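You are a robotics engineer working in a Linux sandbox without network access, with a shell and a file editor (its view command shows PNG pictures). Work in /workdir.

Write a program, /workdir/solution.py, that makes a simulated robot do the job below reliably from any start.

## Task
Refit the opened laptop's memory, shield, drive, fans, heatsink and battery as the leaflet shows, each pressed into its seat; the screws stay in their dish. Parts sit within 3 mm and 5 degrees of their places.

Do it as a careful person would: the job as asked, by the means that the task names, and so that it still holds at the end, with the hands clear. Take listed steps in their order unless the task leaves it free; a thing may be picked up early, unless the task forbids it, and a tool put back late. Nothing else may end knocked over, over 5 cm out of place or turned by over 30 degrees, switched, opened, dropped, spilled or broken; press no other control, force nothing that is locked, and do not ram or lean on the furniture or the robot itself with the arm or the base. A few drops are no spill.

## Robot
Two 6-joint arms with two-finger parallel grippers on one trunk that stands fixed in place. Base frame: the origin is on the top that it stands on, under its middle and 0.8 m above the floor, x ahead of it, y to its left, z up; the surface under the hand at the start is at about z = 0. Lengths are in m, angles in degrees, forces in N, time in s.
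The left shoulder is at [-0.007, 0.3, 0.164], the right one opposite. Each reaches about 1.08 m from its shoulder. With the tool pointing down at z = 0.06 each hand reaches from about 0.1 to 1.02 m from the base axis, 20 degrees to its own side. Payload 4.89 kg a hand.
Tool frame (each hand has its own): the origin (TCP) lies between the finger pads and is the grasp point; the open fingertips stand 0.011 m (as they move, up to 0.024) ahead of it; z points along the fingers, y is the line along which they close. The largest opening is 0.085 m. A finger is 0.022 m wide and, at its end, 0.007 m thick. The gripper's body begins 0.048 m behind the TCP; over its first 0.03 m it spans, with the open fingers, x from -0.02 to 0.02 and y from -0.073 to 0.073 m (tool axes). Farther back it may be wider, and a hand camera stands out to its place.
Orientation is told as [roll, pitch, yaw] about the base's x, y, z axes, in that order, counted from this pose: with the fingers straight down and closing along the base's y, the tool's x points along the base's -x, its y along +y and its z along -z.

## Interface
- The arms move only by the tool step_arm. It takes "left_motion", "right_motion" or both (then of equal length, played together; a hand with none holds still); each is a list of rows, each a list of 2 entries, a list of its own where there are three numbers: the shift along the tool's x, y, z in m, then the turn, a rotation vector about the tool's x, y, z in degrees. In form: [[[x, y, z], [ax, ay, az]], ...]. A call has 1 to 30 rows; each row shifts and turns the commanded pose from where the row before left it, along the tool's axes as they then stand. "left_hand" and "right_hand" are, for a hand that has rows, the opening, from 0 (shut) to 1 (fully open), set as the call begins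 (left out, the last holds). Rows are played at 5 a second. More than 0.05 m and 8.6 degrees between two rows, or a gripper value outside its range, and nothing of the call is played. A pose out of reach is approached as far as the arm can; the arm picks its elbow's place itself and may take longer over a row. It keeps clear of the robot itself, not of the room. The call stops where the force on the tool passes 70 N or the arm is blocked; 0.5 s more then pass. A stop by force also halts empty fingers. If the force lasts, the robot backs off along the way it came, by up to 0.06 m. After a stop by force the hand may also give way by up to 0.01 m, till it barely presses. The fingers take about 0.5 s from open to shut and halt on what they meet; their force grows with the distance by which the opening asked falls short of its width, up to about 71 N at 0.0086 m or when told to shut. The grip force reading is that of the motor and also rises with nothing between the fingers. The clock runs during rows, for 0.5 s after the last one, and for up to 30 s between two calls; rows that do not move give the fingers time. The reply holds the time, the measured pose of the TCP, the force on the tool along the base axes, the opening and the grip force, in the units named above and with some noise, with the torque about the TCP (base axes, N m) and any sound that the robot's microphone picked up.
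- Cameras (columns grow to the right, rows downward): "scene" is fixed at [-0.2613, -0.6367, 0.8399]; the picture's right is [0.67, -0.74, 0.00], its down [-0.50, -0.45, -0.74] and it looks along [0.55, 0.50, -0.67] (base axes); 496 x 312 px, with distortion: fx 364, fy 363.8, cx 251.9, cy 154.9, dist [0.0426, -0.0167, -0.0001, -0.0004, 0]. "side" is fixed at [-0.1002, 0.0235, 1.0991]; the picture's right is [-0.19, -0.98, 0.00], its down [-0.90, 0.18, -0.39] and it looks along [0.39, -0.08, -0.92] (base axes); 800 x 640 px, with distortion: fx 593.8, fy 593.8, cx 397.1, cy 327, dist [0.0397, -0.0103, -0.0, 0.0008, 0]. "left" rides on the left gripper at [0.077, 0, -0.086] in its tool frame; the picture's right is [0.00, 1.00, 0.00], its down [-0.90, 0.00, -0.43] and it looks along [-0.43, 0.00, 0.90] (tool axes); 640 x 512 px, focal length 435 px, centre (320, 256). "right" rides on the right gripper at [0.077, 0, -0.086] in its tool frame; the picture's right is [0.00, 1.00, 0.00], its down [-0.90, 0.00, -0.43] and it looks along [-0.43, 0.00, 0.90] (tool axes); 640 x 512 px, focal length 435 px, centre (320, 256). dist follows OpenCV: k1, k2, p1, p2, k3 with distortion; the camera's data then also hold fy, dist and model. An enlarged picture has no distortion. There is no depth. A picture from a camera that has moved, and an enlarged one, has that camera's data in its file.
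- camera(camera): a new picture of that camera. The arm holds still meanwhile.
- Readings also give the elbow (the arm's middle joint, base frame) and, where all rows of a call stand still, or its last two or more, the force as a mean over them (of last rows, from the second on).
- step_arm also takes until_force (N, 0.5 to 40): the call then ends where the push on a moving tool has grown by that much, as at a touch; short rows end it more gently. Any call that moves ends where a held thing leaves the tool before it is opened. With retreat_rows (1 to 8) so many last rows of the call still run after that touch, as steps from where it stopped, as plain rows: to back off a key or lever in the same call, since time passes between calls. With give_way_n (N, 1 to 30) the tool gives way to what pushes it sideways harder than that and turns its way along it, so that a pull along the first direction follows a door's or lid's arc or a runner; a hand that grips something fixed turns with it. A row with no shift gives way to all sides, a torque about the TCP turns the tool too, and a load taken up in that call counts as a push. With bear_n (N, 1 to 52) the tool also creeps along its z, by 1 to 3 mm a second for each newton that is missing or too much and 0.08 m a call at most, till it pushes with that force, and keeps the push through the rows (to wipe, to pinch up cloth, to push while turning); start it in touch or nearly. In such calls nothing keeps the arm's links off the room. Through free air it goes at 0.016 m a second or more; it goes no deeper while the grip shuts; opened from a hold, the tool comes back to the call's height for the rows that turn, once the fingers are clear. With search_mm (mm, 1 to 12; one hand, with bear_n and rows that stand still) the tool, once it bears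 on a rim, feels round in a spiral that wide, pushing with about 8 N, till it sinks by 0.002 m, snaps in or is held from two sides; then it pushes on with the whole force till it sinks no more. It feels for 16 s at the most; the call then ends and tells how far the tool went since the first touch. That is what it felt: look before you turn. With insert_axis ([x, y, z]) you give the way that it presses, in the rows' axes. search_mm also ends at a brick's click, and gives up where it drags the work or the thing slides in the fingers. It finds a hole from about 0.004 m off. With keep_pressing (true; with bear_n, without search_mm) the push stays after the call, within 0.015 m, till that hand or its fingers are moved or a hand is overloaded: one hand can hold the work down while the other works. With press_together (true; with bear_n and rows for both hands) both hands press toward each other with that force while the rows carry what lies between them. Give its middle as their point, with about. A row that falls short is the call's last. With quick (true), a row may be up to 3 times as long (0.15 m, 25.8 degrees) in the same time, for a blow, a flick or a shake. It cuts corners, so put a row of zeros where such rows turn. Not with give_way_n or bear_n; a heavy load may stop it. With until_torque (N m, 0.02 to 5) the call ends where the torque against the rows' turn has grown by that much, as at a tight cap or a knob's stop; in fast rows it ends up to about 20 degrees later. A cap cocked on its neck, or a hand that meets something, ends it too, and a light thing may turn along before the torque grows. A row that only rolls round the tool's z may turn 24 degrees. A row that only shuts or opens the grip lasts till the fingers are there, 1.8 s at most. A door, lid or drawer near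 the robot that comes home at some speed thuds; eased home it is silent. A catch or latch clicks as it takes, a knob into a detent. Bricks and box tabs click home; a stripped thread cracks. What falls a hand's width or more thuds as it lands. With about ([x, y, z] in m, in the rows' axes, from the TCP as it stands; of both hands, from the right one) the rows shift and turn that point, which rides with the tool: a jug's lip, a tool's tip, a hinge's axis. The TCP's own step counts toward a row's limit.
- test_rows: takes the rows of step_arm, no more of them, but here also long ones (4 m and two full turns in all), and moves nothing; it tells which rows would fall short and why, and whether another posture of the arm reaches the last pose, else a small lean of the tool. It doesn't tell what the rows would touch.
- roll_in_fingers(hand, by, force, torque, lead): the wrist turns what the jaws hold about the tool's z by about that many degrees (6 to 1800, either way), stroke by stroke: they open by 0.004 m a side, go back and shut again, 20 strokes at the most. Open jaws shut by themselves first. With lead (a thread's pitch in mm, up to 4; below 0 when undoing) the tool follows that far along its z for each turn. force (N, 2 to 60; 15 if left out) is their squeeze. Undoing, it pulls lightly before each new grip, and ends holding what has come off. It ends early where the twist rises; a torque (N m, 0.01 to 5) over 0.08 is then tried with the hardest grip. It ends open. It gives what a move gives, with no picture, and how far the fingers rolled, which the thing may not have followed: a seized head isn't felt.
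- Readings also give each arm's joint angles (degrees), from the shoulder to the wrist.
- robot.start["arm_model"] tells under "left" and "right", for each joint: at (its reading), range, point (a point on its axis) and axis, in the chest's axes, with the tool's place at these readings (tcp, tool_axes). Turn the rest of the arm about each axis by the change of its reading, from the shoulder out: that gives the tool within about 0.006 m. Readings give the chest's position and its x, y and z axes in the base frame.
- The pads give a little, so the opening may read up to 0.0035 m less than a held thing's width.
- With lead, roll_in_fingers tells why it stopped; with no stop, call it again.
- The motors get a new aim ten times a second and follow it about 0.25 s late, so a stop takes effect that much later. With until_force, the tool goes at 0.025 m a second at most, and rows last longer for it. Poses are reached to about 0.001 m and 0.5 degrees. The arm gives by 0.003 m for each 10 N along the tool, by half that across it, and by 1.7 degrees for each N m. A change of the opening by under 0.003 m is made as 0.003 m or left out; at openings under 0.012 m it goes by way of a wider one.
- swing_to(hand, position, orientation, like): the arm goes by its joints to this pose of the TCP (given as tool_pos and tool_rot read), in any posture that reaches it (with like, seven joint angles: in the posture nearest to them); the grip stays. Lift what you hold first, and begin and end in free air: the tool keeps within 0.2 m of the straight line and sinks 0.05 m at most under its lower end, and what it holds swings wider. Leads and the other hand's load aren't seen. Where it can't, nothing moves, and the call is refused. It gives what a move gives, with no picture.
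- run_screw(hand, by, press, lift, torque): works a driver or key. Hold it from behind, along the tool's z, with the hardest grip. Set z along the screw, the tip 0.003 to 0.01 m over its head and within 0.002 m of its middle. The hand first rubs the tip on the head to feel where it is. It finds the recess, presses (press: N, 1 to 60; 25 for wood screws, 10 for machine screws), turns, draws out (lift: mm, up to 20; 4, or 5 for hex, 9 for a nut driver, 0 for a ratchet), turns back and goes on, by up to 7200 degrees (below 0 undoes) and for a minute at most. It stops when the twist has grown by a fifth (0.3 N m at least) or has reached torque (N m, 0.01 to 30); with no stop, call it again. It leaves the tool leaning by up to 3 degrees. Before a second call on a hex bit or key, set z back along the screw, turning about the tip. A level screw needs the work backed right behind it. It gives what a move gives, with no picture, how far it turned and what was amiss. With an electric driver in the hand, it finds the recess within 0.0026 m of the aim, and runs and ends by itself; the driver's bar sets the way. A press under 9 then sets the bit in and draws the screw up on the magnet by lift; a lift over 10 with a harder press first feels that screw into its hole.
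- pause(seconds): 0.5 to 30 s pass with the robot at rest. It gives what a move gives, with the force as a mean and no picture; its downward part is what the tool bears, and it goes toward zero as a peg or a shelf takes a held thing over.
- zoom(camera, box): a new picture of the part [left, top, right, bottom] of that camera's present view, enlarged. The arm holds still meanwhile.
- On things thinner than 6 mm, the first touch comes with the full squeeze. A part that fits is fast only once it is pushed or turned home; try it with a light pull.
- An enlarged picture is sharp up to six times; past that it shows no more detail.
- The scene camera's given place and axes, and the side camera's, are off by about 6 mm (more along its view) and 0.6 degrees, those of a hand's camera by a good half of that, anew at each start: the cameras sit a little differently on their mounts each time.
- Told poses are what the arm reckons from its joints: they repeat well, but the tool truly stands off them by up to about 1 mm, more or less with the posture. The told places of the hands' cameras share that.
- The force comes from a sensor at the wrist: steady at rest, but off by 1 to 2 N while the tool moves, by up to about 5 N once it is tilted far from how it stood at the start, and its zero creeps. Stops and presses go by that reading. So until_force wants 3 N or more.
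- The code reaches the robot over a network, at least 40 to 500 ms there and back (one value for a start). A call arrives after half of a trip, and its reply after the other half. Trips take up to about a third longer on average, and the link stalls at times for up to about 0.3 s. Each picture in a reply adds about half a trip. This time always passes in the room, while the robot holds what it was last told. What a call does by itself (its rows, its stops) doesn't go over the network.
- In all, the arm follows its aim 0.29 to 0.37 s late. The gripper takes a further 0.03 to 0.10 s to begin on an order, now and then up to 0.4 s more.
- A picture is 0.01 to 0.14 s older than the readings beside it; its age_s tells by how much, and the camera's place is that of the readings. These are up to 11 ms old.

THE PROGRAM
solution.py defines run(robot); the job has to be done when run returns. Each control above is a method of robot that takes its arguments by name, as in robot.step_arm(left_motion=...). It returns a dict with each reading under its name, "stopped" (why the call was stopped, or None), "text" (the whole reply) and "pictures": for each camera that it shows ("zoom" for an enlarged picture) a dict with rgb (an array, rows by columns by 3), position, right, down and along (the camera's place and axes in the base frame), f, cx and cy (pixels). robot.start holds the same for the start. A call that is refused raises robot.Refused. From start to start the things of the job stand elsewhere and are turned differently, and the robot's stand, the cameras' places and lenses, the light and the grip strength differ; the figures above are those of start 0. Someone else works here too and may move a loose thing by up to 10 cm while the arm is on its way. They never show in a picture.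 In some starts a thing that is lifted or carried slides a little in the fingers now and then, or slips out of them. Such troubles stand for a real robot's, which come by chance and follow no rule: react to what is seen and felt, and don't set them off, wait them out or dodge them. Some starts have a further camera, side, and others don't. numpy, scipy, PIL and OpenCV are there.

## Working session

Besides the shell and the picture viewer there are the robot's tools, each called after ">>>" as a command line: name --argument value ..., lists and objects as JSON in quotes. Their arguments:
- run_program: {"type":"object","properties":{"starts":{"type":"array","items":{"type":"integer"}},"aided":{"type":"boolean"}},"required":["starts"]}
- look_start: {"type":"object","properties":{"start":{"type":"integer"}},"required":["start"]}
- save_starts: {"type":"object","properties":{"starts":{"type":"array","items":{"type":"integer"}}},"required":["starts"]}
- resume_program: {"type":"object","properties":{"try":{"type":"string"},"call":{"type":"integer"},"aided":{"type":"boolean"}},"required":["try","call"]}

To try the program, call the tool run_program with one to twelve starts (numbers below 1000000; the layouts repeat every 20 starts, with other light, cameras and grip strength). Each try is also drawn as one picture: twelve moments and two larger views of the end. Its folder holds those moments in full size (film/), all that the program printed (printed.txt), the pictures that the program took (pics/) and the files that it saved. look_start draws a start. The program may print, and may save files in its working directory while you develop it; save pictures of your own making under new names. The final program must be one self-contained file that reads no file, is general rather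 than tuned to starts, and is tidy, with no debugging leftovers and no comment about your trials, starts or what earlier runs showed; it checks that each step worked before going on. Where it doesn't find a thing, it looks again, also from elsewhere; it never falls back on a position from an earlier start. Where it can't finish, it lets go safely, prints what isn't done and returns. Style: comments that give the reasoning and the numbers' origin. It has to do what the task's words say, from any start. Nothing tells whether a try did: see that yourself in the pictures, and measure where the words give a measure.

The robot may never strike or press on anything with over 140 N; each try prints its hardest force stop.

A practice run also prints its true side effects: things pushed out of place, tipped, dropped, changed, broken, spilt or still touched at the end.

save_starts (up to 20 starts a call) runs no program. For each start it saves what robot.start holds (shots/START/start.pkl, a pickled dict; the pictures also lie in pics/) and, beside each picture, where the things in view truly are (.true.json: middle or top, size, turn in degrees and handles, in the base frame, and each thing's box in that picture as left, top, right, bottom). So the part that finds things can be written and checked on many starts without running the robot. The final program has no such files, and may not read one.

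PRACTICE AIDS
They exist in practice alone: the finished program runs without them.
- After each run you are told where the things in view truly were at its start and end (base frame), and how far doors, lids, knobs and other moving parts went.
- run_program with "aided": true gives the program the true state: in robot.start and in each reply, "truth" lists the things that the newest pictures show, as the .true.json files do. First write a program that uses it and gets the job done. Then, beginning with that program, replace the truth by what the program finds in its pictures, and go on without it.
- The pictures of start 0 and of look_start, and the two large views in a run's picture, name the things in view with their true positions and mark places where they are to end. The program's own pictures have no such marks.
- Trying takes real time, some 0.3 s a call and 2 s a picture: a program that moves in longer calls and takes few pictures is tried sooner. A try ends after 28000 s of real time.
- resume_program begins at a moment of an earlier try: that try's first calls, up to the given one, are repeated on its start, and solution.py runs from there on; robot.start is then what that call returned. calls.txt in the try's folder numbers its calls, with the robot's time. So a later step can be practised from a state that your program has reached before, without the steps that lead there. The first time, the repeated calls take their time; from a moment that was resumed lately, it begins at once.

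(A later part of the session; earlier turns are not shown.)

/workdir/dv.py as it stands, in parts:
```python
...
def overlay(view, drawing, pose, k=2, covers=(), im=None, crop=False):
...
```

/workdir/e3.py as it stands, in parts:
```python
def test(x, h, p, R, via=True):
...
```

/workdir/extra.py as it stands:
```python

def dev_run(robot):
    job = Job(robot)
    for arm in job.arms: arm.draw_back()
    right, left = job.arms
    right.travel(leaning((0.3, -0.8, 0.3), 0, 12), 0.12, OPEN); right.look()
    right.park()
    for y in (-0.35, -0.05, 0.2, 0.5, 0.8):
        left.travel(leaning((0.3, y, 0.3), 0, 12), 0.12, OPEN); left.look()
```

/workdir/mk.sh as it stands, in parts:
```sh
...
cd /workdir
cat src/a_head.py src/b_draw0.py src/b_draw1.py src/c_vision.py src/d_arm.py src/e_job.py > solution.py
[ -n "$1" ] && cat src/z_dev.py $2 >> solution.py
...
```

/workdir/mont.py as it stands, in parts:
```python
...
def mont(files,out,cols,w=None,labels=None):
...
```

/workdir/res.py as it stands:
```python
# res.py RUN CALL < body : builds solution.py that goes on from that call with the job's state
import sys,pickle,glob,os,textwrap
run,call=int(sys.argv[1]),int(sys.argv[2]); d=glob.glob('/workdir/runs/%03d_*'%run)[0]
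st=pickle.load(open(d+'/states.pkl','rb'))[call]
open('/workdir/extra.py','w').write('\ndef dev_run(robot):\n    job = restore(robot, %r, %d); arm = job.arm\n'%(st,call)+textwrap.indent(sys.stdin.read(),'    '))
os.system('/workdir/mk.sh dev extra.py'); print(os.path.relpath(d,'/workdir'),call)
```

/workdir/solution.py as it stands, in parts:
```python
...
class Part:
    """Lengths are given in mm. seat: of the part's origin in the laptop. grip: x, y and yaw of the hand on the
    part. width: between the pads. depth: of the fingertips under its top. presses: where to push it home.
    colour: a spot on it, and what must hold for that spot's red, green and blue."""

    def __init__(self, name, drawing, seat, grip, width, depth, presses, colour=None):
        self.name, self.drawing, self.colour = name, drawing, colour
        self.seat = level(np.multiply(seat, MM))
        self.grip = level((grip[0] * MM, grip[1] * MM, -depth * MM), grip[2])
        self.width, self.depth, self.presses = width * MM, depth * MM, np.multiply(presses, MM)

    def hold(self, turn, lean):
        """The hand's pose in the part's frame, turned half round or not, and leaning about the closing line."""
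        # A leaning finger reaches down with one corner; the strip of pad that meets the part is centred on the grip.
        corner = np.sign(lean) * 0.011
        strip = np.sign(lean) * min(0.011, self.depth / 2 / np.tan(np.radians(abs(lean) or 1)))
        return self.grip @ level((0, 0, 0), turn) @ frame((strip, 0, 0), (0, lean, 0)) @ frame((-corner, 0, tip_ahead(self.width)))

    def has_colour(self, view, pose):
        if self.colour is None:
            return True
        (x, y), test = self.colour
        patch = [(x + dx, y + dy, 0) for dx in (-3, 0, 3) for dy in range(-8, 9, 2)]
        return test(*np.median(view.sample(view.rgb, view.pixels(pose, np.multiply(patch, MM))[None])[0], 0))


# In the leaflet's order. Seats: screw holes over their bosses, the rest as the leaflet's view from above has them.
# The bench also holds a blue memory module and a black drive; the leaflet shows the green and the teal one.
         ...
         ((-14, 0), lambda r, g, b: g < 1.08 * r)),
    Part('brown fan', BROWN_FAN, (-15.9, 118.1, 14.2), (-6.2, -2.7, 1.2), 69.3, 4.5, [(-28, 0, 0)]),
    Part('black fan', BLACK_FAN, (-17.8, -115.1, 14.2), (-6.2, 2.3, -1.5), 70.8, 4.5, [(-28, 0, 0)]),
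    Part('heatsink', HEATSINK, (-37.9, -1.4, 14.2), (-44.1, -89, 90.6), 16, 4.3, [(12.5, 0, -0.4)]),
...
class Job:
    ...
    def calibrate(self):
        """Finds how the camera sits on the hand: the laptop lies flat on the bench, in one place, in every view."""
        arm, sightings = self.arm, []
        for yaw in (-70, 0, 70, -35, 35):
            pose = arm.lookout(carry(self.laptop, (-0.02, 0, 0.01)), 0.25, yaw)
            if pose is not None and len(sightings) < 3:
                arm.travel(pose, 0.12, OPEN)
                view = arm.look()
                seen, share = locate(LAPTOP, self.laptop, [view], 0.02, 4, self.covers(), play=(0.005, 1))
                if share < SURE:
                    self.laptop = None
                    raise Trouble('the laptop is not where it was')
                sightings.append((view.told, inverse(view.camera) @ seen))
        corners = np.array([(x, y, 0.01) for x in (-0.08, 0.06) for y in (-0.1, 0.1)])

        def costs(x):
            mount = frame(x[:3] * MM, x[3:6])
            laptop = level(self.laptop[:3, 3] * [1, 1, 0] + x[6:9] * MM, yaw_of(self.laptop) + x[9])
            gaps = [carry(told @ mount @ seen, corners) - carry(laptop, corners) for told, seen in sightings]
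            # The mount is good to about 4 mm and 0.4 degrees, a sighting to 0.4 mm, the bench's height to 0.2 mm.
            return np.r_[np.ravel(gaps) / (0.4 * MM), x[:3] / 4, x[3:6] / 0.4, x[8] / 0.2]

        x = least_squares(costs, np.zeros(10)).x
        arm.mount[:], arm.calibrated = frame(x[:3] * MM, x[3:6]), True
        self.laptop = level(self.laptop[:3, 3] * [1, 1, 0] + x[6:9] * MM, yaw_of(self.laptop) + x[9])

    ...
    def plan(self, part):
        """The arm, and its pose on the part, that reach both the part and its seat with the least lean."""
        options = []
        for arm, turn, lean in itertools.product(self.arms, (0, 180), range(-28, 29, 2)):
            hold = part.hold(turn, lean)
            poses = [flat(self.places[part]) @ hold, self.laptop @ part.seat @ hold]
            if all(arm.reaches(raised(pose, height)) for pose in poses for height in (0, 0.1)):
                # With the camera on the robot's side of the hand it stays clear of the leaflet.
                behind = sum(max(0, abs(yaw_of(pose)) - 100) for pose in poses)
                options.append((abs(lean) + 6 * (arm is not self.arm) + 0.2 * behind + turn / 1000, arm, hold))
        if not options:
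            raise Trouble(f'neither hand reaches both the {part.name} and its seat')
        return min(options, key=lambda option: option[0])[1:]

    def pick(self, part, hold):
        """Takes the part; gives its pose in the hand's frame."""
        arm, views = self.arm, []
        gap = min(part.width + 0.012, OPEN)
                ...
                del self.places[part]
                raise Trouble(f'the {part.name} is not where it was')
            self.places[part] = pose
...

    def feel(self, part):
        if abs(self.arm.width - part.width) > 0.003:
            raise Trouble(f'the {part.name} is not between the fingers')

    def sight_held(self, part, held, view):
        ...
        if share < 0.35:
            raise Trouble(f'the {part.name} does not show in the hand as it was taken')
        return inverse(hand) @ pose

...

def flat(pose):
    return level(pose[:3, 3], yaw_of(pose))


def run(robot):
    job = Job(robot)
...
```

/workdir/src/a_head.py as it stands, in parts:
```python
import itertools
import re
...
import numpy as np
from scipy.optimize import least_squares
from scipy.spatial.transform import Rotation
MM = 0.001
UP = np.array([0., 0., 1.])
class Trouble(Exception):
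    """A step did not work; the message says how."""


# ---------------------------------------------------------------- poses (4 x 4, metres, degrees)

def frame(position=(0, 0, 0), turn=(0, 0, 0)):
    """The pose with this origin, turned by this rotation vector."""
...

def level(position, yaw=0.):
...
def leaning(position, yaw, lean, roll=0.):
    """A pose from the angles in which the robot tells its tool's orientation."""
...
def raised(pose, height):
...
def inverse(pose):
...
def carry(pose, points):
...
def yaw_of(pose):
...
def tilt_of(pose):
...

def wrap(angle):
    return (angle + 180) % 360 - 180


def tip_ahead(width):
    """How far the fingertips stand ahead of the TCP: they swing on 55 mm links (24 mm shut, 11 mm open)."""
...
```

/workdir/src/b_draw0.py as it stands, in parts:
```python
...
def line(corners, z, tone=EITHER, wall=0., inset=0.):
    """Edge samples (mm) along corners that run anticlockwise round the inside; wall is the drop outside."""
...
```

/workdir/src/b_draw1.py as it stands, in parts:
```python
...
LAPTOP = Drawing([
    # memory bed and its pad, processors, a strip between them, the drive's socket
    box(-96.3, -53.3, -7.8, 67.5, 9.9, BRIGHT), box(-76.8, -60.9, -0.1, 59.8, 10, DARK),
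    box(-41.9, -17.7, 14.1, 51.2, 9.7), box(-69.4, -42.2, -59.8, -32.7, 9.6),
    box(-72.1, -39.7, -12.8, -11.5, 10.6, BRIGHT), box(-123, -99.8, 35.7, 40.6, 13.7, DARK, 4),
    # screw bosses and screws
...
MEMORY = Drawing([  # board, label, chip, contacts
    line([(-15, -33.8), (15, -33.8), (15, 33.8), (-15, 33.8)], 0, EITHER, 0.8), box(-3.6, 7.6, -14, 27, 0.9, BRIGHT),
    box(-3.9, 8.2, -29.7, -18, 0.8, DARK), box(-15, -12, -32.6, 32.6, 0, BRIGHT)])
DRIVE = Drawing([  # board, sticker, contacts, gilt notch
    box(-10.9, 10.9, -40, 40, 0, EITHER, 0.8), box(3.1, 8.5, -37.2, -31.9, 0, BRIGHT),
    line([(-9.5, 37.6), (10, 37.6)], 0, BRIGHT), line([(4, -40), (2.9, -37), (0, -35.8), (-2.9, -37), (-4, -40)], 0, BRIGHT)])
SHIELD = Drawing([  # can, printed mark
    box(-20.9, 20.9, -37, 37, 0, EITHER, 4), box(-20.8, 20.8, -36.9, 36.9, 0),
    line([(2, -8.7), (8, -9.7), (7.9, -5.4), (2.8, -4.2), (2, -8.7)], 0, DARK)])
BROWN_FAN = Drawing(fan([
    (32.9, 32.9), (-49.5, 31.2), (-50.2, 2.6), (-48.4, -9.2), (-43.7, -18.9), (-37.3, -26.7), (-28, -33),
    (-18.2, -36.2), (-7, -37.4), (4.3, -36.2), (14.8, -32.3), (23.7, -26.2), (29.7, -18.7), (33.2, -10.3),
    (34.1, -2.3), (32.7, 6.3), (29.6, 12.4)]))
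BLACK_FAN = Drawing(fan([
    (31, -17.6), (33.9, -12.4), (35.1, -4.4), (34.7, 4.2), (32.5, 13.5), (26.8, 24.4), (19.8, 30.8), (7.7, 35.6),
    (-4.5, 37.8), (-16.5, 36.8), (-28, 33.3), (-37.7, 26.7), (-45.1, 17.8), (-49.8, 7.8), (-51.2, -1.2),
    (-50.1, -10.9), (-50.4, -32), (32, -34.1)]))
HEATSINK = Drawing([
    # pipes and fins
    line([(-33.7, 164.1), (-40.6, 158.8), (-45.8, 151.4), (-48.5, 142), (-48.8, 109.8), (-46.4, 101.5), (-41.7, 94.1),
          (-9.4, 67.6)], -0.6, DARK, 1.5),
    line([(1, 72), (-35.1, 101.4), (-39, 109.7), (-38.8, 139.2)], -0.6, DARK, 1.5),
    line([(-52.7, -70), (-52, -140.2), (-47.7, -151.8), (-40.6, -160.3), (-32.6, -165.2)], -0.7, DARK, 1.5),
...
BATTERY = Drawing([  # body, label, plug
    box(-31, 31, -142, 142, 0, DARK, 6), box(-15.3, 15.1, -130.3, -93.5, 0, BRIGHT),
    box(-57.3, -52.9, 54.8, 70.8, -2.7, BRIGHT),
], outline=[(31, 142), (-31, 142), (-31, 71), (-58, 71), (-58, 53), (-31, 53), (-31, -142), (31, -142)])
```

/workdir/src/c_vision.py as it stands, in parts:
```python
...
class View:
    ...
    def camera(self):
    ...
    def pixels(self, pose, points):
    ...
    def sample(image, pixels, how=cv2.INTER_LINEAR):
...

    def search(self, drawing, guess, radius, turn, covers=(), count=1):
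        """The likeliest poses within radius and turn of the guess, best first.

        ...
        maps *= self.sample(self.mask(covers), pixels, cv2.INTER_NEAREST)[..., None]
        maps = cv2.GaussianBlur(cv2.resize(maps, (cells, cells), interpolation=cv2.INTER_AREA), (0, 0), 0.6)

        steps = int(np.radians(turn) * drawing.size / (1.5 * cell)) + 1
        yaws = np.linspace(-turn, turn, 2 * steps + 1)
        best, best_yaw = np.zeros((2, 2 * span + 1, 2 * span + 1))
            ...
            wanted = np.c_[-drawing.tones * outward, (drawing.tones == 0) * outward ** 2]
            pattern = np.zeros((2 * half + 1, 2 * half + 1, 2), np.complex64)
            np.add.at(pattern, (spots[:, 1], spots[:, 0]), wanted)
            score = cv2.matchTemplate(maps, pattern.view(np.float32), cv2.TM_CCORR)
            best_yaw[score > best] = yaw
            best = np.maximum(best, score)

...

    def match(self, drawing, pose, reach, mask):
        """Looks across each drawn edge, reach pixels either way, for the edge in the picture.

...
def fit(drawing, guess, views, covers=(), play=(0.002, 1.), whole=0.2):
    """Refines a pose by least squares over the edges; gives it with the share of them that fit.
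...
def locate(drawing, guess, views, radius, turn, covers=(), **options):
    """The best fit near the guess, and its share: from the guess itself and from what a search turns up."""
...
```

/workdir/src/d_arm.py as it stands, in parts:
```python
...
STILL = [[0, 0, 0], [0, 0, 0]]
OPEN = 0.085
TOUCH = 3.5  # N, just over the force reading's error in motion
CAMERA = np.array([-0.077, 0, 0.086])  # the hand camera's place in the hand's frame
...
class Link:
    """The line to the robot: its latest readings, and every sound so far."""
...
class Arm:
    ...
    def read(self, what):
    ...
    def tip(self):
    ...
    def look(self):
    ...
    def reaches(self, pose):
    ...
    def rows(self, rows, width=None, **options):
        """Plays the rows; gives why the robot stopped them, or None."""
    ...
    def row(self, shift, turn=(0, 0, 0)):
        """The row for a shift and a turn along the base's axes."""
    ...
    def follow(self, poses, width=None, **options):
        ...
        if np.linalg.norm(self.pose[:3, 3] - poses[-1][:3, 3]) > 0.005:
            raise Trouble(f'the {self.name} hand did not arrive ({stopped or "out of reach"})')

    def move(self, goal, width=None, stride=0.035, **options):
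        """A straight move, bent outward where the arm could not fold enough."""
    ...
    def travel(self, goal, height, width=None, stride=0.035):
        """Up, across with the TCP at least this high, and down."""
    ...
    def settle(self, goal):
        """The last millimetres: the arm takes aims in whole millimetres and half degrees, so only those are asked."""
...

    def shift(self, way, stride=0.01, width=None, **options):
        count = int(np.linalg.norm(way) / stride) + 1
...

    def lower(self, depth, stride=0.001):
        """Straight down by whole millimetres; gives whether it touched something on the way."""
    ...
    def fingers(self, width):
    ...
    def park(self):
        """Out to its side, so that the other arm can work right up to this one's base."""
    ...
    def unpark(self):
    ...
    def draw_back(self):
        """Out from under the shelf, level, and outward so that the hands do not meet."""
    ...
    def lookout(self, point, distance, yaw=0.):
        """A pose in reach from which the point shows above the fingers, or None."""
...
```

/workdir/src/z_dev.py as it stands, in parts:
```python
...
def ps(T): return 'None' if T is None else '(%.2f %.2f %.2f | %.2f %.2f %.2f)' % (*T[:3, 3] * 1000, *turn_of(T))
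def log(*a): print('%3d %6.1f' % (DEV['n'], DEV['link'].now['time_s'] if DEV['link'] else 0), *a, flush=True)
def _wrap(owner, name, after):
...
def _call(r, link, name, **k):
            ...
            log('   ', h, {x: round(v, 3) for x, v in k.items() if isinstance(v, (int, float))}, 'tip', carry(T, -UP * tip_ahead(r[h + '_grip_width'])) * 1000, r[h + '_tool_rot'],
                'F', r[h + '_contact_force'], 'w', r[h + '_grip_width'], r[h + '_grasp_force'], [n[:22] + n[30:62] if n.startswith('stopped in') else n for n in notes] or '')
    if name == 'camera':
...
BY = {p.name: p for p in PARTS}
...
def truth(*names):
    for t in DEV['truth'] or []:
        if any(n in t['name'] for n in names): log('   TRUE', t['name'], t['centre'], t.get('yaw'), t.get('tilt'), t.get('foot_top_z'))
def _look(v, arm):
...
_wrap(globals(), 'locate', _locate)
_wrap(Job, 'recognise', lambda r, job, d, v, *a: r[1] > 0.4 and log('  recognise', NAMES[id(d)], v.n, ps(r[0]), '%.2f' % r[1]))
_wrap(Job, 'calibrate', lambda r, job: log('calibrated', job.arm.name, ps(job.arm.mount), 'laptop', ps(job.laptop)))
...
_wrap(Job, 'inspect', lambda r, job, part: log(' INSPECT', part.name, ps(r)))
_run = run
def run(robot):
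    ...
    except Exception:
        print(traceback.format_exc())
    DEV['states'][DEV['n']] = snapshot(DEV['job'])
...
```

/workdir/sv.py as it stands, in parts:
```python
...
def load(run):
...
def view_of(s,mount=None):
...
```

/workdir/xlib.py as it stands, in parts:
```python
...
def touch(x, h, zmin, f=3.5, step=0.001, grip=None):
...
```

```bash
cd /workdir; python3 - <<'EOF'
s=open('src/c_vision.py').read()
s=s.replace("""        maps = cv2.GaussianBlur(cv2.resize(maps, (cells, cells), interpolation=cv2.INTER_AREA), (0, 0), 0.6)
""","""        maps = cv2.GaussianBlur(cv2.resize(maps, (cells, cells), interpolation=cv2.INTER_AREA), (0, 0), 0.6)
        size = [fft.next_fast_len(cells)] * 2
        spectra = fft.fft2(maps.view(np.complex64).transpose(2, 0, 1), size)
""")
s=s.replace("""            pattern = np.zeros((2 * half + 1, 2 * half + 1, 2), np.complex64)
            np.add.at(pattern, (spots[:, 1], spots[:, 0]), wanted)
            score = cv2.matchTemplate(maps, pattern.view(np.float32), cv2.TM_CCORR)
""","""            pattern = np.zeros((2, 2 * half + 1, 2 * half + 1), np.complex64)
            np.add.at(pattern, (slice(None), spots[:, 1], spots[:, 0]), wanted.T)
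            score = fft.ifft2((spectra * fft.fft2(pattern, size).conj()).sum(0)).real[:2 * span + 1, :2 * span + 1]
""")
s=s.replace('''    def search(self, drawing''','''    def colours(self, pose, x0, x1, y0, y1):
        """Red, green and blue at 49 spots of a patch (mm) on a thing's top."""
        spots = np.stack(np.broadcast_arrays(np.linspace(x0, x1, 7)[None], np.linspace(y0, y1, 7)[:, None], 0), -1)
        return self.sample(self.rgb, self.pixels(pose, spots * MM)).reshape(-1, 3) + 1

    def search(self, drawing''')
open('src/c_vision.py','w').write(s)
s=open('src/a_head.py').read()
s=s.replace("from scipy.optimize","from scipy import fft\nfrom scipy.optimize")
open('src/a_head.py','w').write(s)
EOF
cat > t4.py <<'EOF'
from sv import *
import json,multiprocessing as mp
TH=dict(LAPTOP='opened laptop',MEMORY='memory module',DRIVE='teal ssd',SHIELD='memory shield',BROWN_FAN='brown cooling fan',BLACK_FAN='black cooling fan',HEATSINK='heatsink',BATTERY='laptop battery')
def one(d):
    S=pickle.load(open(d+'/shots.pkl','rb')); out=[]; T={}
    for s in S.values():
        for t in s['truth']: T[t['name']]=t
    for n,s in S.items():
        v=view_of(s)
        for k,name in TH.items():
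            D=getattr(dv,k); h=0 if k=='LAPTOP' else 0.015
            eye,way=v.camera[:3,3],v.camera[:3,:3]@[0,-0.2,1]; mid=level(eye+way*(h-eye[2])/way[2]); t0=time.time()
            st=v.search(D,mid,0.75*eye[2],180,count=4); t1=time.time()
            for r,a in enumerate(st):
                p,sh=fit(D,a,[v],play=(0.006,1.5),whole=0.8)
                true=name in T and np.linalg.norm(p[:2,3]-T[name]['centre'][:2])<0.03
                out.append((d,n,k,r,p,sh,true,t1-t0))
    return out
if __name__=='__main__':
    cv2.setNumThreads(1)
    R=sum(mp.Pool(2).map(one,sorted(glob.glob('runs/031_*'))),[]); pickle.dump(R,open('t4.pkl','wb'))
EOF
time OMP_NUM_THREADS=1 OPENBLAS_NUM_THREADS=1 python3 t4.py
cat > t5.py <<'EOF'
from sv import *
R=pickle.load(open('t4.pkl','rb')); C={}
def V(d,n):
    if (d,n) not in C: C[d,n]=view_of(pickle.load(open(d+'/shots.pkl','rb'))[n])
    return C[d,n]
for k in dict.fromkeys(r[2] for r in R):
    rr=[r for r in R if r[2]==k]; best={}
    for r in rr:
        if r[6]: best[r[0]]=max(best.get(r[0],0),r[5])
    print(k,'t %.2f'%np.mean([r[7] for r in rr]),'true best',np.sort(list(best.values())).round(2),'ranks',np.bincount([r[3] for r in rr if r[6] and r[5]>0.6]),'false',np.sort([r[5] for r in rr if not r[6]])[::-1][:12].round(2))
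    for true in (True,False):
        F=[]
        for r in rr:
            if r[6]==true and r[5]>0.5:
                v=V(*r[:2]); p=r[4]; m=lambda *a: np.median(v.colours(p,*a),0)
                if k=='MEMORY': c=m(-10,-6,-25,25); F.append((r[5],c[1]/c[0],c[1]/c[2],m(-2,6,-10,24).mean()/c.mean()))
                if k=='DRIVE': c=m(-4,4,-25,25); g=m(-8,8,38.3,38.8); F.append((r[5],c[1]/c[0],c[1]/c[2],g[0]/g[2],g[0]/c[0]))
                if k=='SHIELD': a=v.colours(p,-16,-2,-30,30).mean(1); c=m(-16,-2,-30,30); F.append((r[5],a.mean(),a.std()/a.mean(),m(3,7,-8.5,-5.5).mean()/m(-1,11,-13,-1).mean(),m(-7,-3,5.5,8.5).mean()/m(-11,1,1,13).mean(),c[1]/c[0],c[1]/c[2]))
                if k=='BATTERY': F.append((r[5],m(-12,12,-127,-97).mean()/m(-25,25,-85,-50).mean()))
        if F: print('  ',true,len(F)); print(np.percentile(F,[0,10,50,90,100],axis=0).T.round(2))
EOF
python3 t5.py
```

```text
LAPTOP t 0.55 true best [0.83 0.87 0.89 0.89 0.9  0.9  0.92 0.92 0.92 0.92 0.92 0.93] ranks [24] false [0.21 0.21 0.21 0.2  0.2  0.19 0.18 0.18 0.18 0.18 0.18 0.18]
MEMORY t 0.27 true best [0.9  0.91 0.92 0.92 0.92 0.92 0.93 0.94 0.95 0.96 0.96 0.96] ranks [22] false [0.82 0.82 0.81 0.79 0.79 0.77 0.75 0.75 0.75 0.73 0.73 0.71]
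   True 24
[[0.56 0.9  0.92 0.95 0.96]
 [1.23 1.25 1.36 1.5  1.64]
 [0.89 1.33 1.46 1.58 1.62]
 [1.06 1.86 2.34 2.58 2.72]]
   False 46
[[0.5  0.51 0.55 0.78 0.82]
 [0.65 0.7  0.92 1.28 1.45]
 [0.74 0.84 1.03 1.15 1.43]
 [0.94 1.02 1.59 2.61 2.79]]
DRIVE t 0.29 true best [0.86 0.89 0.89 0.93 0.93 0.93 0.93 0.94 0.94 0.94 0.94 0.96] ranks [10  3  3  1] false [0.93 0.93 0.93 0.9  0.9  0.87 0.87 0.87 0.85 0.81 0.8  0.8 ]
   True 17
[[0.84 0.86 0.93 0.94 0.96]
 [1.61 1.63 1.75 1.89 1.99]
 [0.87 0.91 0.96 1.   1.01]
 [1.19 1.23 1.32 1.43 1.52]
 [2.33 2.36 2.69 2.82 2.94]]
   False 113
[[0.5  0.51 0.6  0.8  0.93]
 [0.72 0.78 0.9  1.21 1.34]
 [0.82 0.92 1.08 1.22 1.5 ]
 [0.64 0.76 1.34 1.61 2.14]
 [0.32 0.49 1.1  2.97 3.67]]
SHIELD t 0.30 true best [0.99 0.99 0.99 0.99 0.99 0.99 0.99 0.99 0.99 0.99 1.   1.  ] ranks [20  0  1] false [0.94 0.93 0.92 0.91 0.91 0.89 0.87 0.87 0.87 0.87 0.87 0.84]
   True 21
[[  0.82   0.88   0.99   0.99   1.  ]
 [136.19 160.09 198.01 248.35 255.21]
 [  0.     0.01   0.04   0.05   0.3 ]
 [  0.76   0.79   0.87   0.9    0.93]
 [  1.     1.     1.     1.01   1.01]
 [  0.87   0.91   0.95   1.     1.04]
 [  1.     1.02   1.11   1.18   1.22]]
   False 176
[[  0.5    0.52   0.6    0.79   0.94]
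 [ 46.59  76.33 125.21 222.31 255.13]
 [  0.     0.02   0.21   0.46   0.8 ]
 [  0.54   0.92   1.     1.01   1.11]
 [  0.82   0.98   1.     1.18   2.56]
 [  0.69   0.77   0.88   1.12   1.51]
 [  0.84   1.01   1.14   1.42   1.59]]
BROWN_FAN t 0.43 true best [0.69 0.69 0.73 0.76 0.76 0.77 0.77 0.78 0.8  0.8  0.81 0.89] ranks [22] false [0.43 0.39 0.37 0.36 0.36 0.36 0.36 0.36 0.36 0.35 0.35 0.34]
BLACK_FAN t 0.44 true best [0.56 0.57 0.64 0.68 0.69 0.7  0.7  0.71 0.73 0.75 0.76 0.79] ranks [12] false [0.41 0.4  0.39 0.38 0.38 0.38 0.38 0.38 0.38 0.38 0.38 0.37]
HEATSINK t 0.57 true best [0.79 0.82 0.86 0.89 0.91 0.91 0.92 0.92 0.93 0.94 0.94 0.94] ranks [20] false [0.28 0.24 0.24 0.22 0.22 0.21 0.21 0.2  0.2  0.2  0.2  0.2 ]
BATTERY t 0.44 true best [0.73 0.73 0.74 0.75 0.75 0.75 0.81 0.83 0.91 0.93 0.96 0.98] ranks [12  0  2] false [0.72 0.71 0.7  0.68 0.68 0.64 0.64 0.63 0.61 0.61 0.61 0.6 ]
   True 15
[[0.51 0.72 0.75 0.95 0.98]
 [0.81 0.94 1.03 4.43 4.54]]
   False 61
[[0.5  0.51 0.56 0.64 0.72]
 [0.72 1.   1.18 3.87 4.25]]
real	3m5.222s
user	5m58.901s
sys	0m7.174s
```

```bash
cd /workdir; cat > t6.py <<'EOF'
from sv import *
R=pickle.load(open('t4.pkl','rb')); ims=[]
for k in ('BLACK_FAN','BROWN_FAN'):
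    best={}
    for r in R:
        if r[2]==k and r[6] and r[5]>best.get(r[0],(0,)*6)[5]: best[r[0]]=r
    b=sorted(best.values(),key=lambda r:r[5])
    for r in b[:3]+b[-1:]:
        v=view_of(pickle.load(open(r[0]+'/shots.pkl','rb'))[r[1]]); ims.append(overlay(v,getattr(dv,k),r[4],3.3,crop=True)); print(k,r[0],r[1],ps(r[4]),r[5])
mont(ims,'v/a.png',4)
EOF
python3 t6.py
```

```text
BLACK_FAN runs/031_start5 14 (212.05 217.66 15.03 | -0.00 0.31 -0.93) 0.5644329896907216
BLACK_FAN runs/031_start1 14 (197.81 223.45 16.97 | -0.07 -0.04 -0.56) 0.5747422680412371
BLACK_FAN runs/031_start2 19 (199.15 829.07 18.74 | -0.07 0.25 -1.15) 0.6417525773195877
BLACK_FAN runs/031_start18 19 (192.45 838.42 17.31 | -0.82 0.08 -2.76) 0.7938144329896907
BROWN_FAN runs/031_start5 16 (212.25 318.22 17.73 | -0.86 -0.25 0.28) 0.6878306878306878
BROWN_FAN runs/031_start12 16 (248.65 674.44 15.90 | 0.26 0.18 1.14) 0.6904761904761905
BROWN_FAN runs/031_start2 19 (200.60 928.73 23.43 | 0.50 0.21 -0.47) 0.7328042328042328
BROWN_FAN runs/031_start0 14 (202.58 321.43 20.15 | 0.09 0.26 0.61) 0.8915343915343915
```

View /workdir/v/a.png

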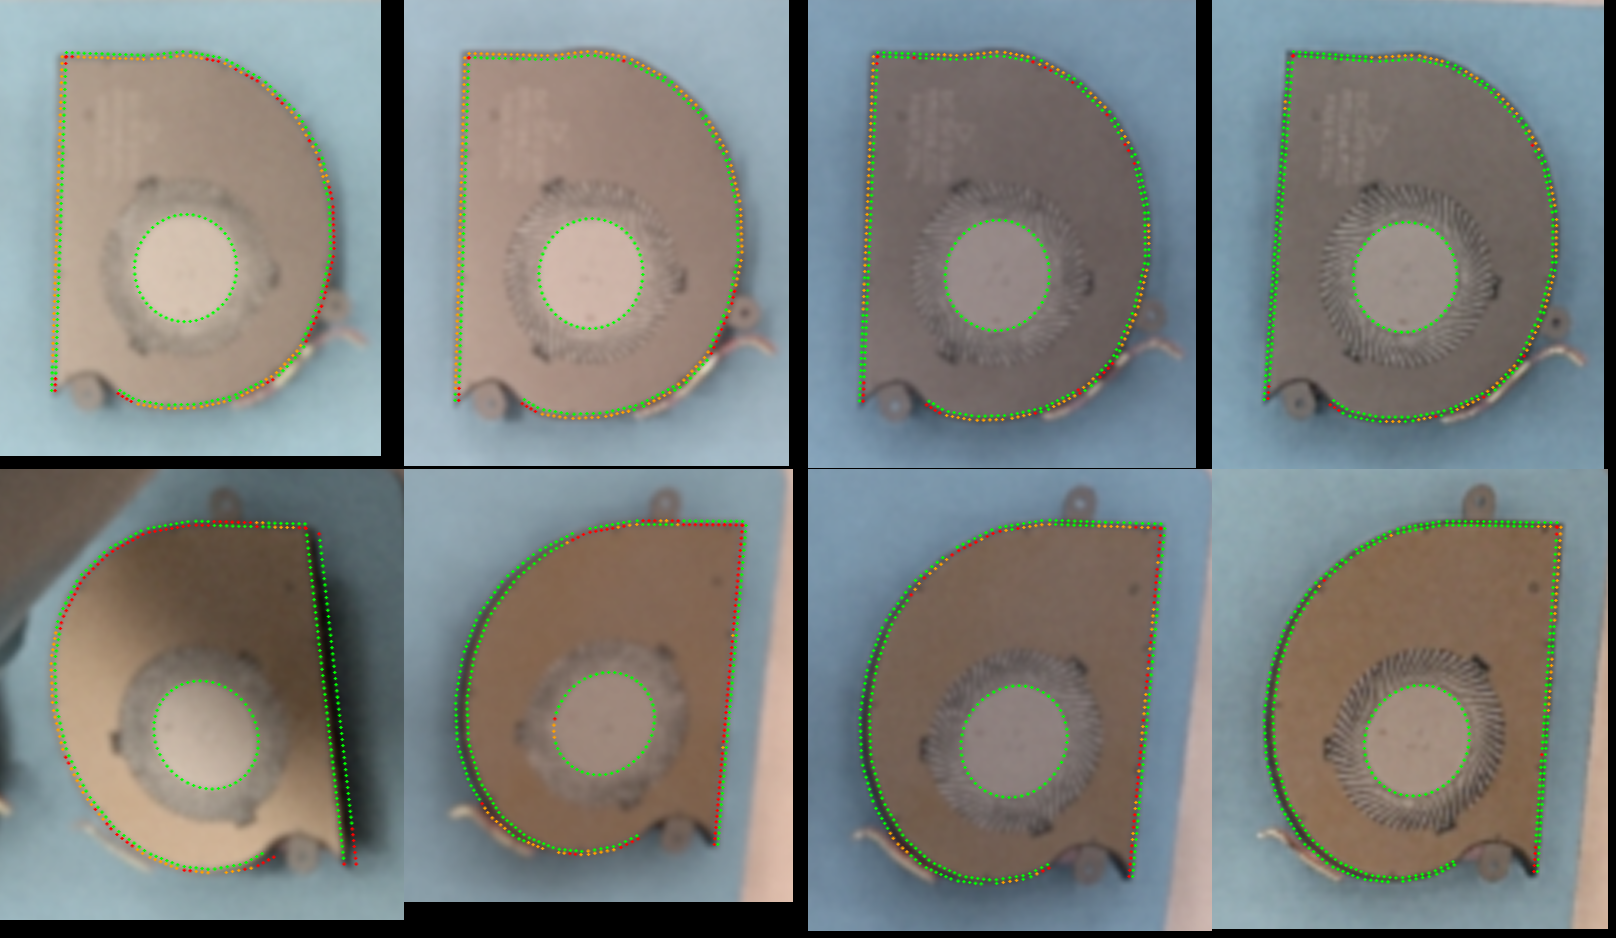

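```bash
cd /workdir; cat > src/e_job.py <<'EOF'
# ---------------------------------------------------------------- the parts
# Outlines alone fit look-alikes too (a blue module, a black drive, the shield's own bed), and fit either way round.
# These tests tell them apart; each ratio lies between what the thing itself gives and what they give.

def green_board(colours):
    red, green, blue = np.median(colours(-10, -6, -25, 25), 0)
    return green > 1.1 * max(red, blue)


def teal_with_contacts(colours):
    red, green, blue = np.median(colours(-4, 4, -25, 25), 0)
    return min(green, blue) > 1.3 * red and np.median(colours(-8, 8, 38.3, 38.8)[:, 0]) > 1.5 * red


def plain_with_mark(colours):
    lid = colours(-16, -2, -30, 30).mean(1)
    mark, around = colours(3, 7, -8.5, -5.5), colours(-1, 11, -13, -1)
    return lid.std() < 0.15 * lid.mean() and np.median(mark) < 0.95 * np.median(around)


def dark_with_label(colours):
    return np.median(colours(-12, 12, -127, -97)) > 2 * np.median(colours(-25, 25, -85, -50))


class Part:
    """Lengths are given in mm.

    seat: of the part's origin in the laptop, once it has snapped in. grip: x, y and yaw of the hand on the part.
    width: between the pads there. squeeze: how much narrower the jaws are asked to be, at about 7 N a millimetre.
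    release: the height over the seat at which the fingertips are just clear of what stands beside it.
    presses: where to push it home. carry: the height of its top on the way.
    """

    def __init__(self, name, drawing, test, seat, grip, width, release, presses, squeeze=2.8, carry=52):
        self.name, self.drawing, self.test = name, drawing, test
        self.seat = level(np.multiply(seat, MM))
        self.grip = level((grip[0] * MM, grip[1] * MM, -OVERLAP), grip[2])
        self.width, self.squeeze, self.release, self.carry = np.multiply((width, squeeze, release, carry), MM)
        self.presses = np.multiply(presses, MM)

    def hold(self, turn, lean):
        """The hand's pose in the part's frame, turned half round or not, and leaning about the closing line."""
        # A leaning finger reaches down with one corner; the strip of pad that meets the part is centred on the grip.
        corner = np.sign(lean) * FINGER / 2
        strip = np.sign(lean) * min(FINGER, OVERLAP / np.tan(np.radians(abs(lean) or 1))) / 2
        return (self.grip @ level((0, 0, 0), turn) @ frame((strip, 0, 0), (0, lean, 0))
                @ frame((-corner, 0, tip_ahead(self.width))))

    def looks_right(self, view, pose):
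        return self.test is None or self.test(lambda *patch: view.colours(pose, *patch))


OVERLAP = 0.0043  # of the fingertips below a part's top: under 3 mm they slide off, and its rest is 5 mm down

# In the leaflet's order. Seats: screw holes over their bosses, the rest as the leaflet's view from above has them.
PARTS = [
    Part('memory', MEMORY, green_board, (-73, 29.9, 12.1), (0, 0, 0), 67.2, 4, [(2, 0, 0.9)]),
    Part('drive', DRIVE, teal_with_contacts, (-110.9, -4.4, 12.8), (0, 0, 0), 80, 5.5, [(0, 0, 0)]),
    Part('shield', SHIELD, plain_with_mark, (-75, 29.9, 14.4), (0, 0, 0), 74, 2, [(0, 0, 0)]),
    Part('brown fan', BROWN_FAN, None, (-15.9, 118.1, 14.2), (-6.2, -2.7, 1.2), 69.3, 1, [(-28, 0, 0)]),
    Part('black fan', BLACK_FAN, None, (-17.8, -115.1, 14.2), (-6.2, 2.3, -1.5), 70.8, 1, [(-28, 0, 0)]),
    Part('heatsink', HEATSINK, None, (-37.9, -1.4, 14.2), (-44.1, -89, 90.6), 16, 0, [(12.5, 0, -0.4)], squeeze=6),
    # The battery passes over an antenna lead that stands 50 mm high.
    Part('battery', BATTERY, dark_with_label, (74.6, -3.2, 14.2), (0, 0, 90), 62, 0, [(0, 0, 0)], squeeze=5, carry=68),
]


# ---------------------------------------------------------------- finding things

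LIKELY = 0.45  # share of fitting edges worth a closer look: clutter gives about 0.4, the thing itself 0.55 to 1
CLEAR = 0.09  # TCP height at which the empty fingers pass over everything on the bench


class Bench:
    """What is known of the laptop and the parts, and the means to look for them."""

    def __init__(self, robot):
        self.link = Link(robot)
        self.arms = [Arm(self.link, 'left'), Arm(self.link, 'right')]
        self.arm = self.arms[0]
        self.laptop = None
        self.places = {}  # where each part was last seen
        self.seated = {}  # where each fitted part sits in the laptop
        self.overviews = {}  # the latest picture of each strip of the bench

    def use(self, arm):
        if arm is not self.arm:
            self.arm.park()
            self.arm = arm
            arm.unpark()

    def covers(self, laptop):
        return [(part.drawing, laptop @ pose) for part, pose in self.seated.items()]

    def look_at(self, point, distance, yaws, count):
        """Up to count pictures of a point, from the first of these yaws that are in reach."""
        poses = [self.arm.lookout(point, distance, yaw) for yaw in yaws]
        views = []
        for pose in [pose for pose in poses if pose is not None][:count]:
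            self.arm.travel(pose, CLEAR, OPEN)
            views.append(self.arm.look())
        return views

    def wide_views(self, last):
        """Pictures in which to search: round where a thing was last, those at hand, then the whole bench anew."""
        if last is not None:
            for yaws in (0, 30, -30), (60, -60):
                yield from self.look_at(last[:3, 3], 0.3, yaws, 1)
        yield from list(self.overviews.values())
        # One picture spans 0.5 m of the bench. Strips not yet seen come first.
        strips = [(0, -0.3), (0, 0.2), (0, 0.5), (0, 0.8), (0, -0.05), (1, -0.55), (1, -0.8)]
        for number, y in sorted(strips, key=lambda strip: strip in self.overviews):
            self.use(self.arms[number])
            self.arm.travel(leaning((0.3, y, 0.3), 0, 12), CLEAR, OPEN)
            self.overviews[number, y] = self.arm.look()
            yield self.overviews[number, y]

    def spot_laptop(self, view):
        for start in view.anywhere(LAPTOP, 0, 2):
            pose, share = fit(LAPTOP, start, [view], self.covers(start), play=(0.006, 1.5), whole=0.3)
            if share > LIKELY:
                return pose

    @staticmethod
    def spot_part(part, view):
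        starts = [start @ level((0, 0, 0), turn) for start in view.anywhere(part.drawing, 0.015, 6) for turn in (0, 180)]
        found = [fit(part.drawing, start, [view], play=(0.006, 3), whole=0.8) for start in starts]
        found = [(pose, share) for pose, share in found if share > LIKELY and part.looks_right(view, pose)]
        return max(found, key=lambda item: item[1])[0] if found else None

    def find_laptop(self):
        last = self.laptop
        if last is None or not self.calibrate(last):
            guesses = (self.spot_laptop(view) for view in self.wide_views(last))
            if not any(self.calibrate(guess) for guess in guesses if guess is not None):
                raise Trouble('the laptop is nowhere to be seen')

    def calibrate(self, guess):
        """Measures the laptop and how the camera sits on the hand: it lies flat, in one place, in every view."""
        arm, sightings = self.arm, []
        for view in self.look_at(carry(guess, (-0.02, 0, 0.01)), 0.25, (-70, 0, 70, -35, 35), 3):
            seen, share = locate(LAPTOP, guess, [view], 0.02, 4, self.covers(guess), play=(0.005, 1))
            if share > LIKELY:
                sightings.append((view.told, inverse(view.camera) @ seen))
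        if len(sightings) < 3:
            return False
        corners = np.array([(x, y, 0.01) for x in (-0.08, 0.06) for y in (-0.1, 0.1)])

        def posed(x):
            return frame(x[:3] * MM, x[3:6]), level(guess[:3, 3] * [1, 1, 0] + x[6:9] * MM, yaw_of(guess) + x[9])

        def gaps(x):
            mount, laptop = posed(x)
            return np.ravel([carry(told @ mount @ seen, corners) - carry(laptop, corners) for told, seen in sightings])

        # The mount is good to about 4 mm and 0.4 degrees, a sighting to 0.4 mm, the bench's height to 0.2 mm.
        x = least_squares(lambda x: np.r_[gaps(x) / (0.4 * MM), x[:3] / 4, x[3:6] / 0.4, x[8] / 0.2], np.zeros(10)).x
        if abs(gaps(x)).max() > 0.002:  # it was moved between the pictures
            return False
        arm.mount[:], self.laptop = posed(x)
        arm.calibrated = True
        return True

    def sight_laptop(self, views, covers):
        pose, share = locate(LAPTOP, self.laptop, views, 0.006, 2, self.covers(self.laptop) + covers,
                             play=(0.0007, 0.15), whole=0.08)
        if share < LIKELY:
            self.arm.calibrated = False  # so that it is looked for afresh
            raise Trouble('the laptop is not where it was')
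        self.laptop = pose

    def plan(self, part, pose):
        """The arm, and its pose on the part, that reach both the part and its seat with the least lean."""
        options = []
        for arm, turn, lean in itertools.product(self.arms, (0, 180), range(-28, 29, 2)):
            hold = part.hold(turn, lean)
            hands = [flat(pose) @ hold, self.laptop @ part.seat @ hold]
            if all(arm.reaches(raised(hand, height)) for hand in hands for height in (0, 0.07)):
                # With the camera on the robot's side of the hand it stays clear of the leaflet.
                behind = sum(max(0, abs(yaw_of(hand)) - 100) for hand in hands)
                options.append((abs(lean) + 6 * (arm is not self.arm) + 0.2 * behind + turn / 1000, arm, hold))
        return min(options, key=lambda option: option[0])[1:] if options else (self.arm, None)

    def find(self, part):
        """Two close pictures of the part; its pose is then in places."""
        last = self.places.get(part)
        guesses = itertools.chain([last], (self.spot_part(part, view) for view in self.wide_views(last)))
        for guess in guesses:
            if guess is None:
                continue
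            self.use(self.plan(part, guess)[0])
            if not self.arm.calibrated:
                self.find_laptop()
            views = self.look_at(guess[:3, 3], max(0.19, 1.6 * part.drawing.size), (-30, 30, 0, -60, 60), 2)
            if len(views) == 2:
                pose, share = locate(part.drawing, guess, views, 0.015, 8, play=(0.006, 3))
                if share > LIKELY and any(part.looks_right(view, pose) for view in views):
                    self.places[part] = pose
                    return views
        raise Trouble(f'the {part.name} is nowhere to be seen')


# ---------------------------------------------------------------- the job

class Job(Bench):
    def __init__(self, robot):
        super().__init__(robot)
        self.taken = None  # the hand's pose where it took what it now holds

    def offset(self, part, pose):
        return inverse(self.laptop @ part.seat) @ pose

    def inspect(self, part):
        """Finds the part; gives two pictures of it, and its offset from its seat."""
        views = self.find(part)
        pose = self.places[part]
        if np.linalg.norm(self.offset(part, pose)[:3, 3]) < 0.03:
            self.sight_laptop(views, [(part.drawing, pose)])
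        return views, self.offset(part, pose)

    def feel(self, part):
        if abs(self.arm.width - part.width) > 0.003 or self.arm.read('grasp_force') < 3:
            raise Trouble(f'the {part.name} is not between the fingers')

    def pick(self, part, hold, views):
        """Takes the part; gives its pose in the hand's frame."""
        arm = self.arm
        arm.travel(raised(self.places[part] @ hold, 0.024), CLEAR, min(part.width + 0.009, OPEN))
        close = arm.look()
        if fit(part.drawing, self.places[part], [close])[1] < LIKELY:
            raise Trouble(f'the {part.name} is not where it was')
        pose = self.places[part] = locate(part.drawing, self.places[part], views + [close], 0.003, 3)[0]
        goal = (pose if tilt_of(pose) > 1.5 else flat(pose)) @ hold  # a lesser tilt may be the measurement's
        arm.move(raised(goal, 0.011), stride=0.004)
        arm.settle(raised(goal, 0.011))
        arm.lower(0.011)
        if arm.pose[2, 3] - goal[2, 3] > 0.004:
            raise Trouble(f'the fingers find no room beside the {part.name}')
        arm.fingers(part.width - part.squeeze)
        self.feel(part)
        self.taken = arm.pose
        held = inverse(arm.pose) @ pose
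        arm.shift(UP * 0.008, 0.002)
        self.bring(part, held, raised(pose, max(0.02, part.carry - pose[2, 3])), 0.01)
        return self.sight_held(part, held, arm.look())

    def bring(self, part, held, pose, stride):
        """Moves the held part to a pose. A jolt may be taken for its loss, so the fingers are asked before giving up."""
        for _ in range(3):
            try:
                self.arm.move(pose @ inverse(held), stride=stride)
                return
            except Slip:
                pass
            finally:
                self.places[part] = self.arm.pose @ held
                self.feel(part)
        raise Trouble(f'the {part.name} keeps shifting in the fingers')

    def sight_held(self, part, held, view):
        self.feel(part)
        hand = self.arm.pose
        pose, share = locate(part.drawing, hand @ held, [view], 0.006, 6, play=(0.0005, 0.7), whole=0.1)
        if share < 0.35:
            raise Trouble(f'the {part.name} does not show in the hand as it was taken')
        return inverse(hand) @ pose

    def sight_both(self, part, held):
        """The part's pose in the hand, and the laptop's, from one picture, so that the arm's errors cancel."""
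        view = self.arm.look()
        held = self.sight_held(part, held, view)
        self.sight_laptop([view], [(part.drawing, self.arm.pose @ held)])
        return held

    def place(self, part, held):
        arm = self.arm
        start, seat = flat(arm.pose @ held), self.laptop @ part.seat
        start[2, 3] = height = max(start[2, 3], part.carry)
        # The leaflet stands just behind the laptop: first toward the robot, and any big turn over the laptop's middle.
        stops = [frame((min(0, seat[0, 3] - start[0, 3]), 0, 0)) @ start]
        if part.drawing.size > 0.1 and abs(wrap(yaw_of(start) - yaw_of(seat))) > 15:
            stops += [level((*self.laptop[:2, 3], height), yaw_of(pose)) for pose in (start, seat)]
        for stop in stops + [raised(seat, height - seat[2, 3])]:
            self.bring(part, held, stop, 0.02)
        held = self.sight_both(part, held)
        for height in part.release + 0.01, part.release + 0.003:
            for _ in range(4):
                goal = raised(self.laptop @ part.seat, height) @ inverse(held)
                arm.descend(goal)
                held = self.sight_both(part, held)
                offset = self.offset(part, arm.pose @ held)
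                if abs(offset[:2, 3]).max() < 0.65 * MM and abs(yaw_of(offset)) < 0.4:
                    break
        arm.lower(offset[2, 3] - part.release)
        self.places[part] = arm.pose @ held
        self.let_go()

    def let_go(self):
        """Opens only a little before rising: a finger that met the rim would push the loose laptop along."""
        self.taken = None
        self.arm.fingers(self.arm.width + 0.004)
        self.arm.shift(UP * 0.04)

    def recover(self):
        """After a trouble: what is still held goes back to where it was taken, and the hand comes up empty."""
        arm = self.arm
        if self.taken is not None and arm.read('grasp_force') > 3:
            with contextlib.suppress(Trouble):
                arm.travel(raised(self.taken, 0.01), self.taken[2, 3] + 0.04, stride=0.02)
            arm.lower(arm.tip[2], 0.002)
        self.let_go()

    def press(self, part, hold):
        """Pushes on the part with the shut fingertips; gives whether it was heard to snap in."""
        arm, pose, heard = self.arm, self.places[part], len(self.link.sounds)
        for spot in part.presses:
            goal = flat(pose) @ hold
            goal[:3, 3] = 0
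            corner = FINGER / 2 * np.sign(round(-goal[2, 0], 1))
            goal[:3, 3] = carry(pose, spot) - carry(goal, (corner, 0, -tip_ahead(0)))
            arm.travel(raised(goal, 0.02), CLEAR, 0)
            arm.descend(raised(goal, 0.005))
            arm.lower(0.01)
            # Push fits take up to 45 N; the lesser push spares those that need less.
            for force in (25, 50):
                if 'snap' not in self.link.sounds[heard:]:
                    arm.rows([STILL] * 8, bear_n=force, insert_axis=arm.row(-UP)[0])
            arm.shift(UP * 0.03, 0.005)
            if 'snap' in self.link.sounds[heard:]:
                return True
        return False

    def refit(self, part):
        """Looks, does what the part's place calls for, and looks again, until it sits in its seat."""
        snapped = False
        for _ in range(6):
            try:
                views, offset = self.inspect(part)
                near = np.linalg.norm(offset[:2, 3]) < 0.0022 and abs(yaw_of(offset)) < 3.5
                if near and snapped:
                    self.seated[part] = part.seat @ offset
                    return
                hold = self.plan(part, self.places[part])[1]
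                if hold is None:
                    raise Trouble(f'neither hand reaches both the {part.name} and its seat')
                if near:
                    snapped = self.press(part, hold)
                    if not snapped:
                        raise SystemError('no snap')
                else:
                    self.place(part, self.pick(part, hold, views))
            except Trouble as trouble:
                print(f'{part.name}: {trouble}')
                self.recover()
        raise Trouble(f'the {part.name} is not seated')


def run(robot):
    job = Job(robot)
    for arm in job.arms:
        arm.draw_back()
    job.arms[1].park()
    job.find_laptop()
    for part in PARTS:
        job.refit(part)
EOF
python3 - <<'EOF'
s=open('/workdir/src/a_head.py').read()
s=s.replace("import itertools","import contextlib\nimport itertools")
s=s.replace('''    """A step did not work; the message says how."""
''','''    """A step did not work; the message says how."""


class Slip(Trouble):
    """The robot ended a move because what it held seemed to leave the fingers."""
''')
s=s.replace('''def wrap(angle):''','''def flat(pose):
    return level(pose[:3, 3], yaw_of(pose))


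def wrap(angle):''')
open('/workdir/src/a_head.py','w').write(s)
s=open('/workdir/src/c_vision.py').read()
s=s.replace('''    def match(self, drawing''','''    def anywhere(self, drawing, height, count):
        """The likeliest poses in the whole picture, for a thing at about this height."""
        eye, way = self.camera[:3, 3], self.camera[:3, :3] @ [0, -0.2, 1]
        return self.search(drawing, level(eye + way * (height - eye[2]) / way[2]), 0.75 * eye[2], 180, count=count)

    def match(self, drawing''')
open('/workdir/src/c_vision.py','w').write(s)
s=open('/workdir/src/d_arm.py').read()
s=s.replace("OPEN = 0.085\n","OPEN, FINGER = 0.085, 0.022  # the widest opening, and a finger's breadth\n")
s=s.replace("""            raise Trouble(f'the {self.name} hand did not arrive ({stopped or "out of reach"})')""","""            kind = Slip if 'left the tool' in (stopped or '') else Trouble
            raise kind(f'the {self.name} hand did not arrive ({stopped or "out of reach"})')""")
s=s.replace('''    def shift(self, way''','''    def descend(self, goal):
        """To a pose close over something: in line with it first, then down, and no farther than a touch."""
        above = raised(goal, self.pose[2, 3] - goal[2, 3])
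        if abs(above - self.pose).max() > 0.002:  # in m, and about 0.1 degrees
            self.move(above, stride=0.006)
        if not self.lower(self.pose[2, 3] - goal[2, 3], 0.003):
            self.settle(goal)

    def shift(self, way''')
open('/workdir/src/d_arm.py','w').write(s)
s=open('/workdir/src/z_dev.py').read()
a=s.index("_wrap(Job, 'recognise'"); b=s.index("_run = run")
s=s[:a]+'''_wrap(Bench, 'spot_laptop', lambda r, job, v: log('  spot laptop', v.n, ps(r)))
_sp = Bench.spot_part
def _spot(part, v):
    r = _sp(part, v); log('  spot', part.name, v.n, ps(r)); return r
Bench.spot_part = staticmethod(_spot)
_wrap(Bench, 'calibrate', lambda r, job, g: log('calibrated', r, job.arm.name, ps(job.arm.mount), 'laptop', ps(job.laptop)))
_wrap(Job, 'sight_both', lambda r, job, part, held: log(' offset', part.name, ps(job.offset(part, job.arm.pose @ r)), 'held', ps(r)))
_wrap(Job, 'inspect', lambda r, job, part: (log(' INSPECT', part.name, job.arm.name, ps(r[1])), truth(TRUE[part.name])))
_wrap(Job, 'refit', lambda r, job, part: log('==== SEATED', part.name, ps(inverse(part.seat) @ job.seated[part])))
TRUE = {'memory': 'memory module', 'drive': 'teal ssd', 'shield': 'shield', 'brown fan': 'brown cool', 'black fan': 'black cool', 'heatsink': 'heatsink', 'battery': 'laptop battery'}
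'''+s[b:]
s=s.replace("if any(n in t['name'] for n in names)","if any(n in t['name'] for n in names) and 'blue' not in t['name']")
s=s.replace("print(traceback.format_exc())","print(traceback.format_exc(limit=-3))")
open('/workdir/src/z_dev.py','w').write(s)
EOF
sed -i 's/^        if abs(above - self.pose).max() > 0.002:.*$/        if np.linalg.norm((above - self.pose)[:2, 3]) > 0.002 or np.linalg.norm(turn_of(above @ inverse(self.pose))) > 1:/' src/d_arm.py
python3 res.py 30 202 <<'EOF'
job.places[BY['brown fan']]=level((0.222,0.157,0.05))
for part in PARTS[3:]: job.refit(part)
EOF
```

```text
runs/030_start4 202
```

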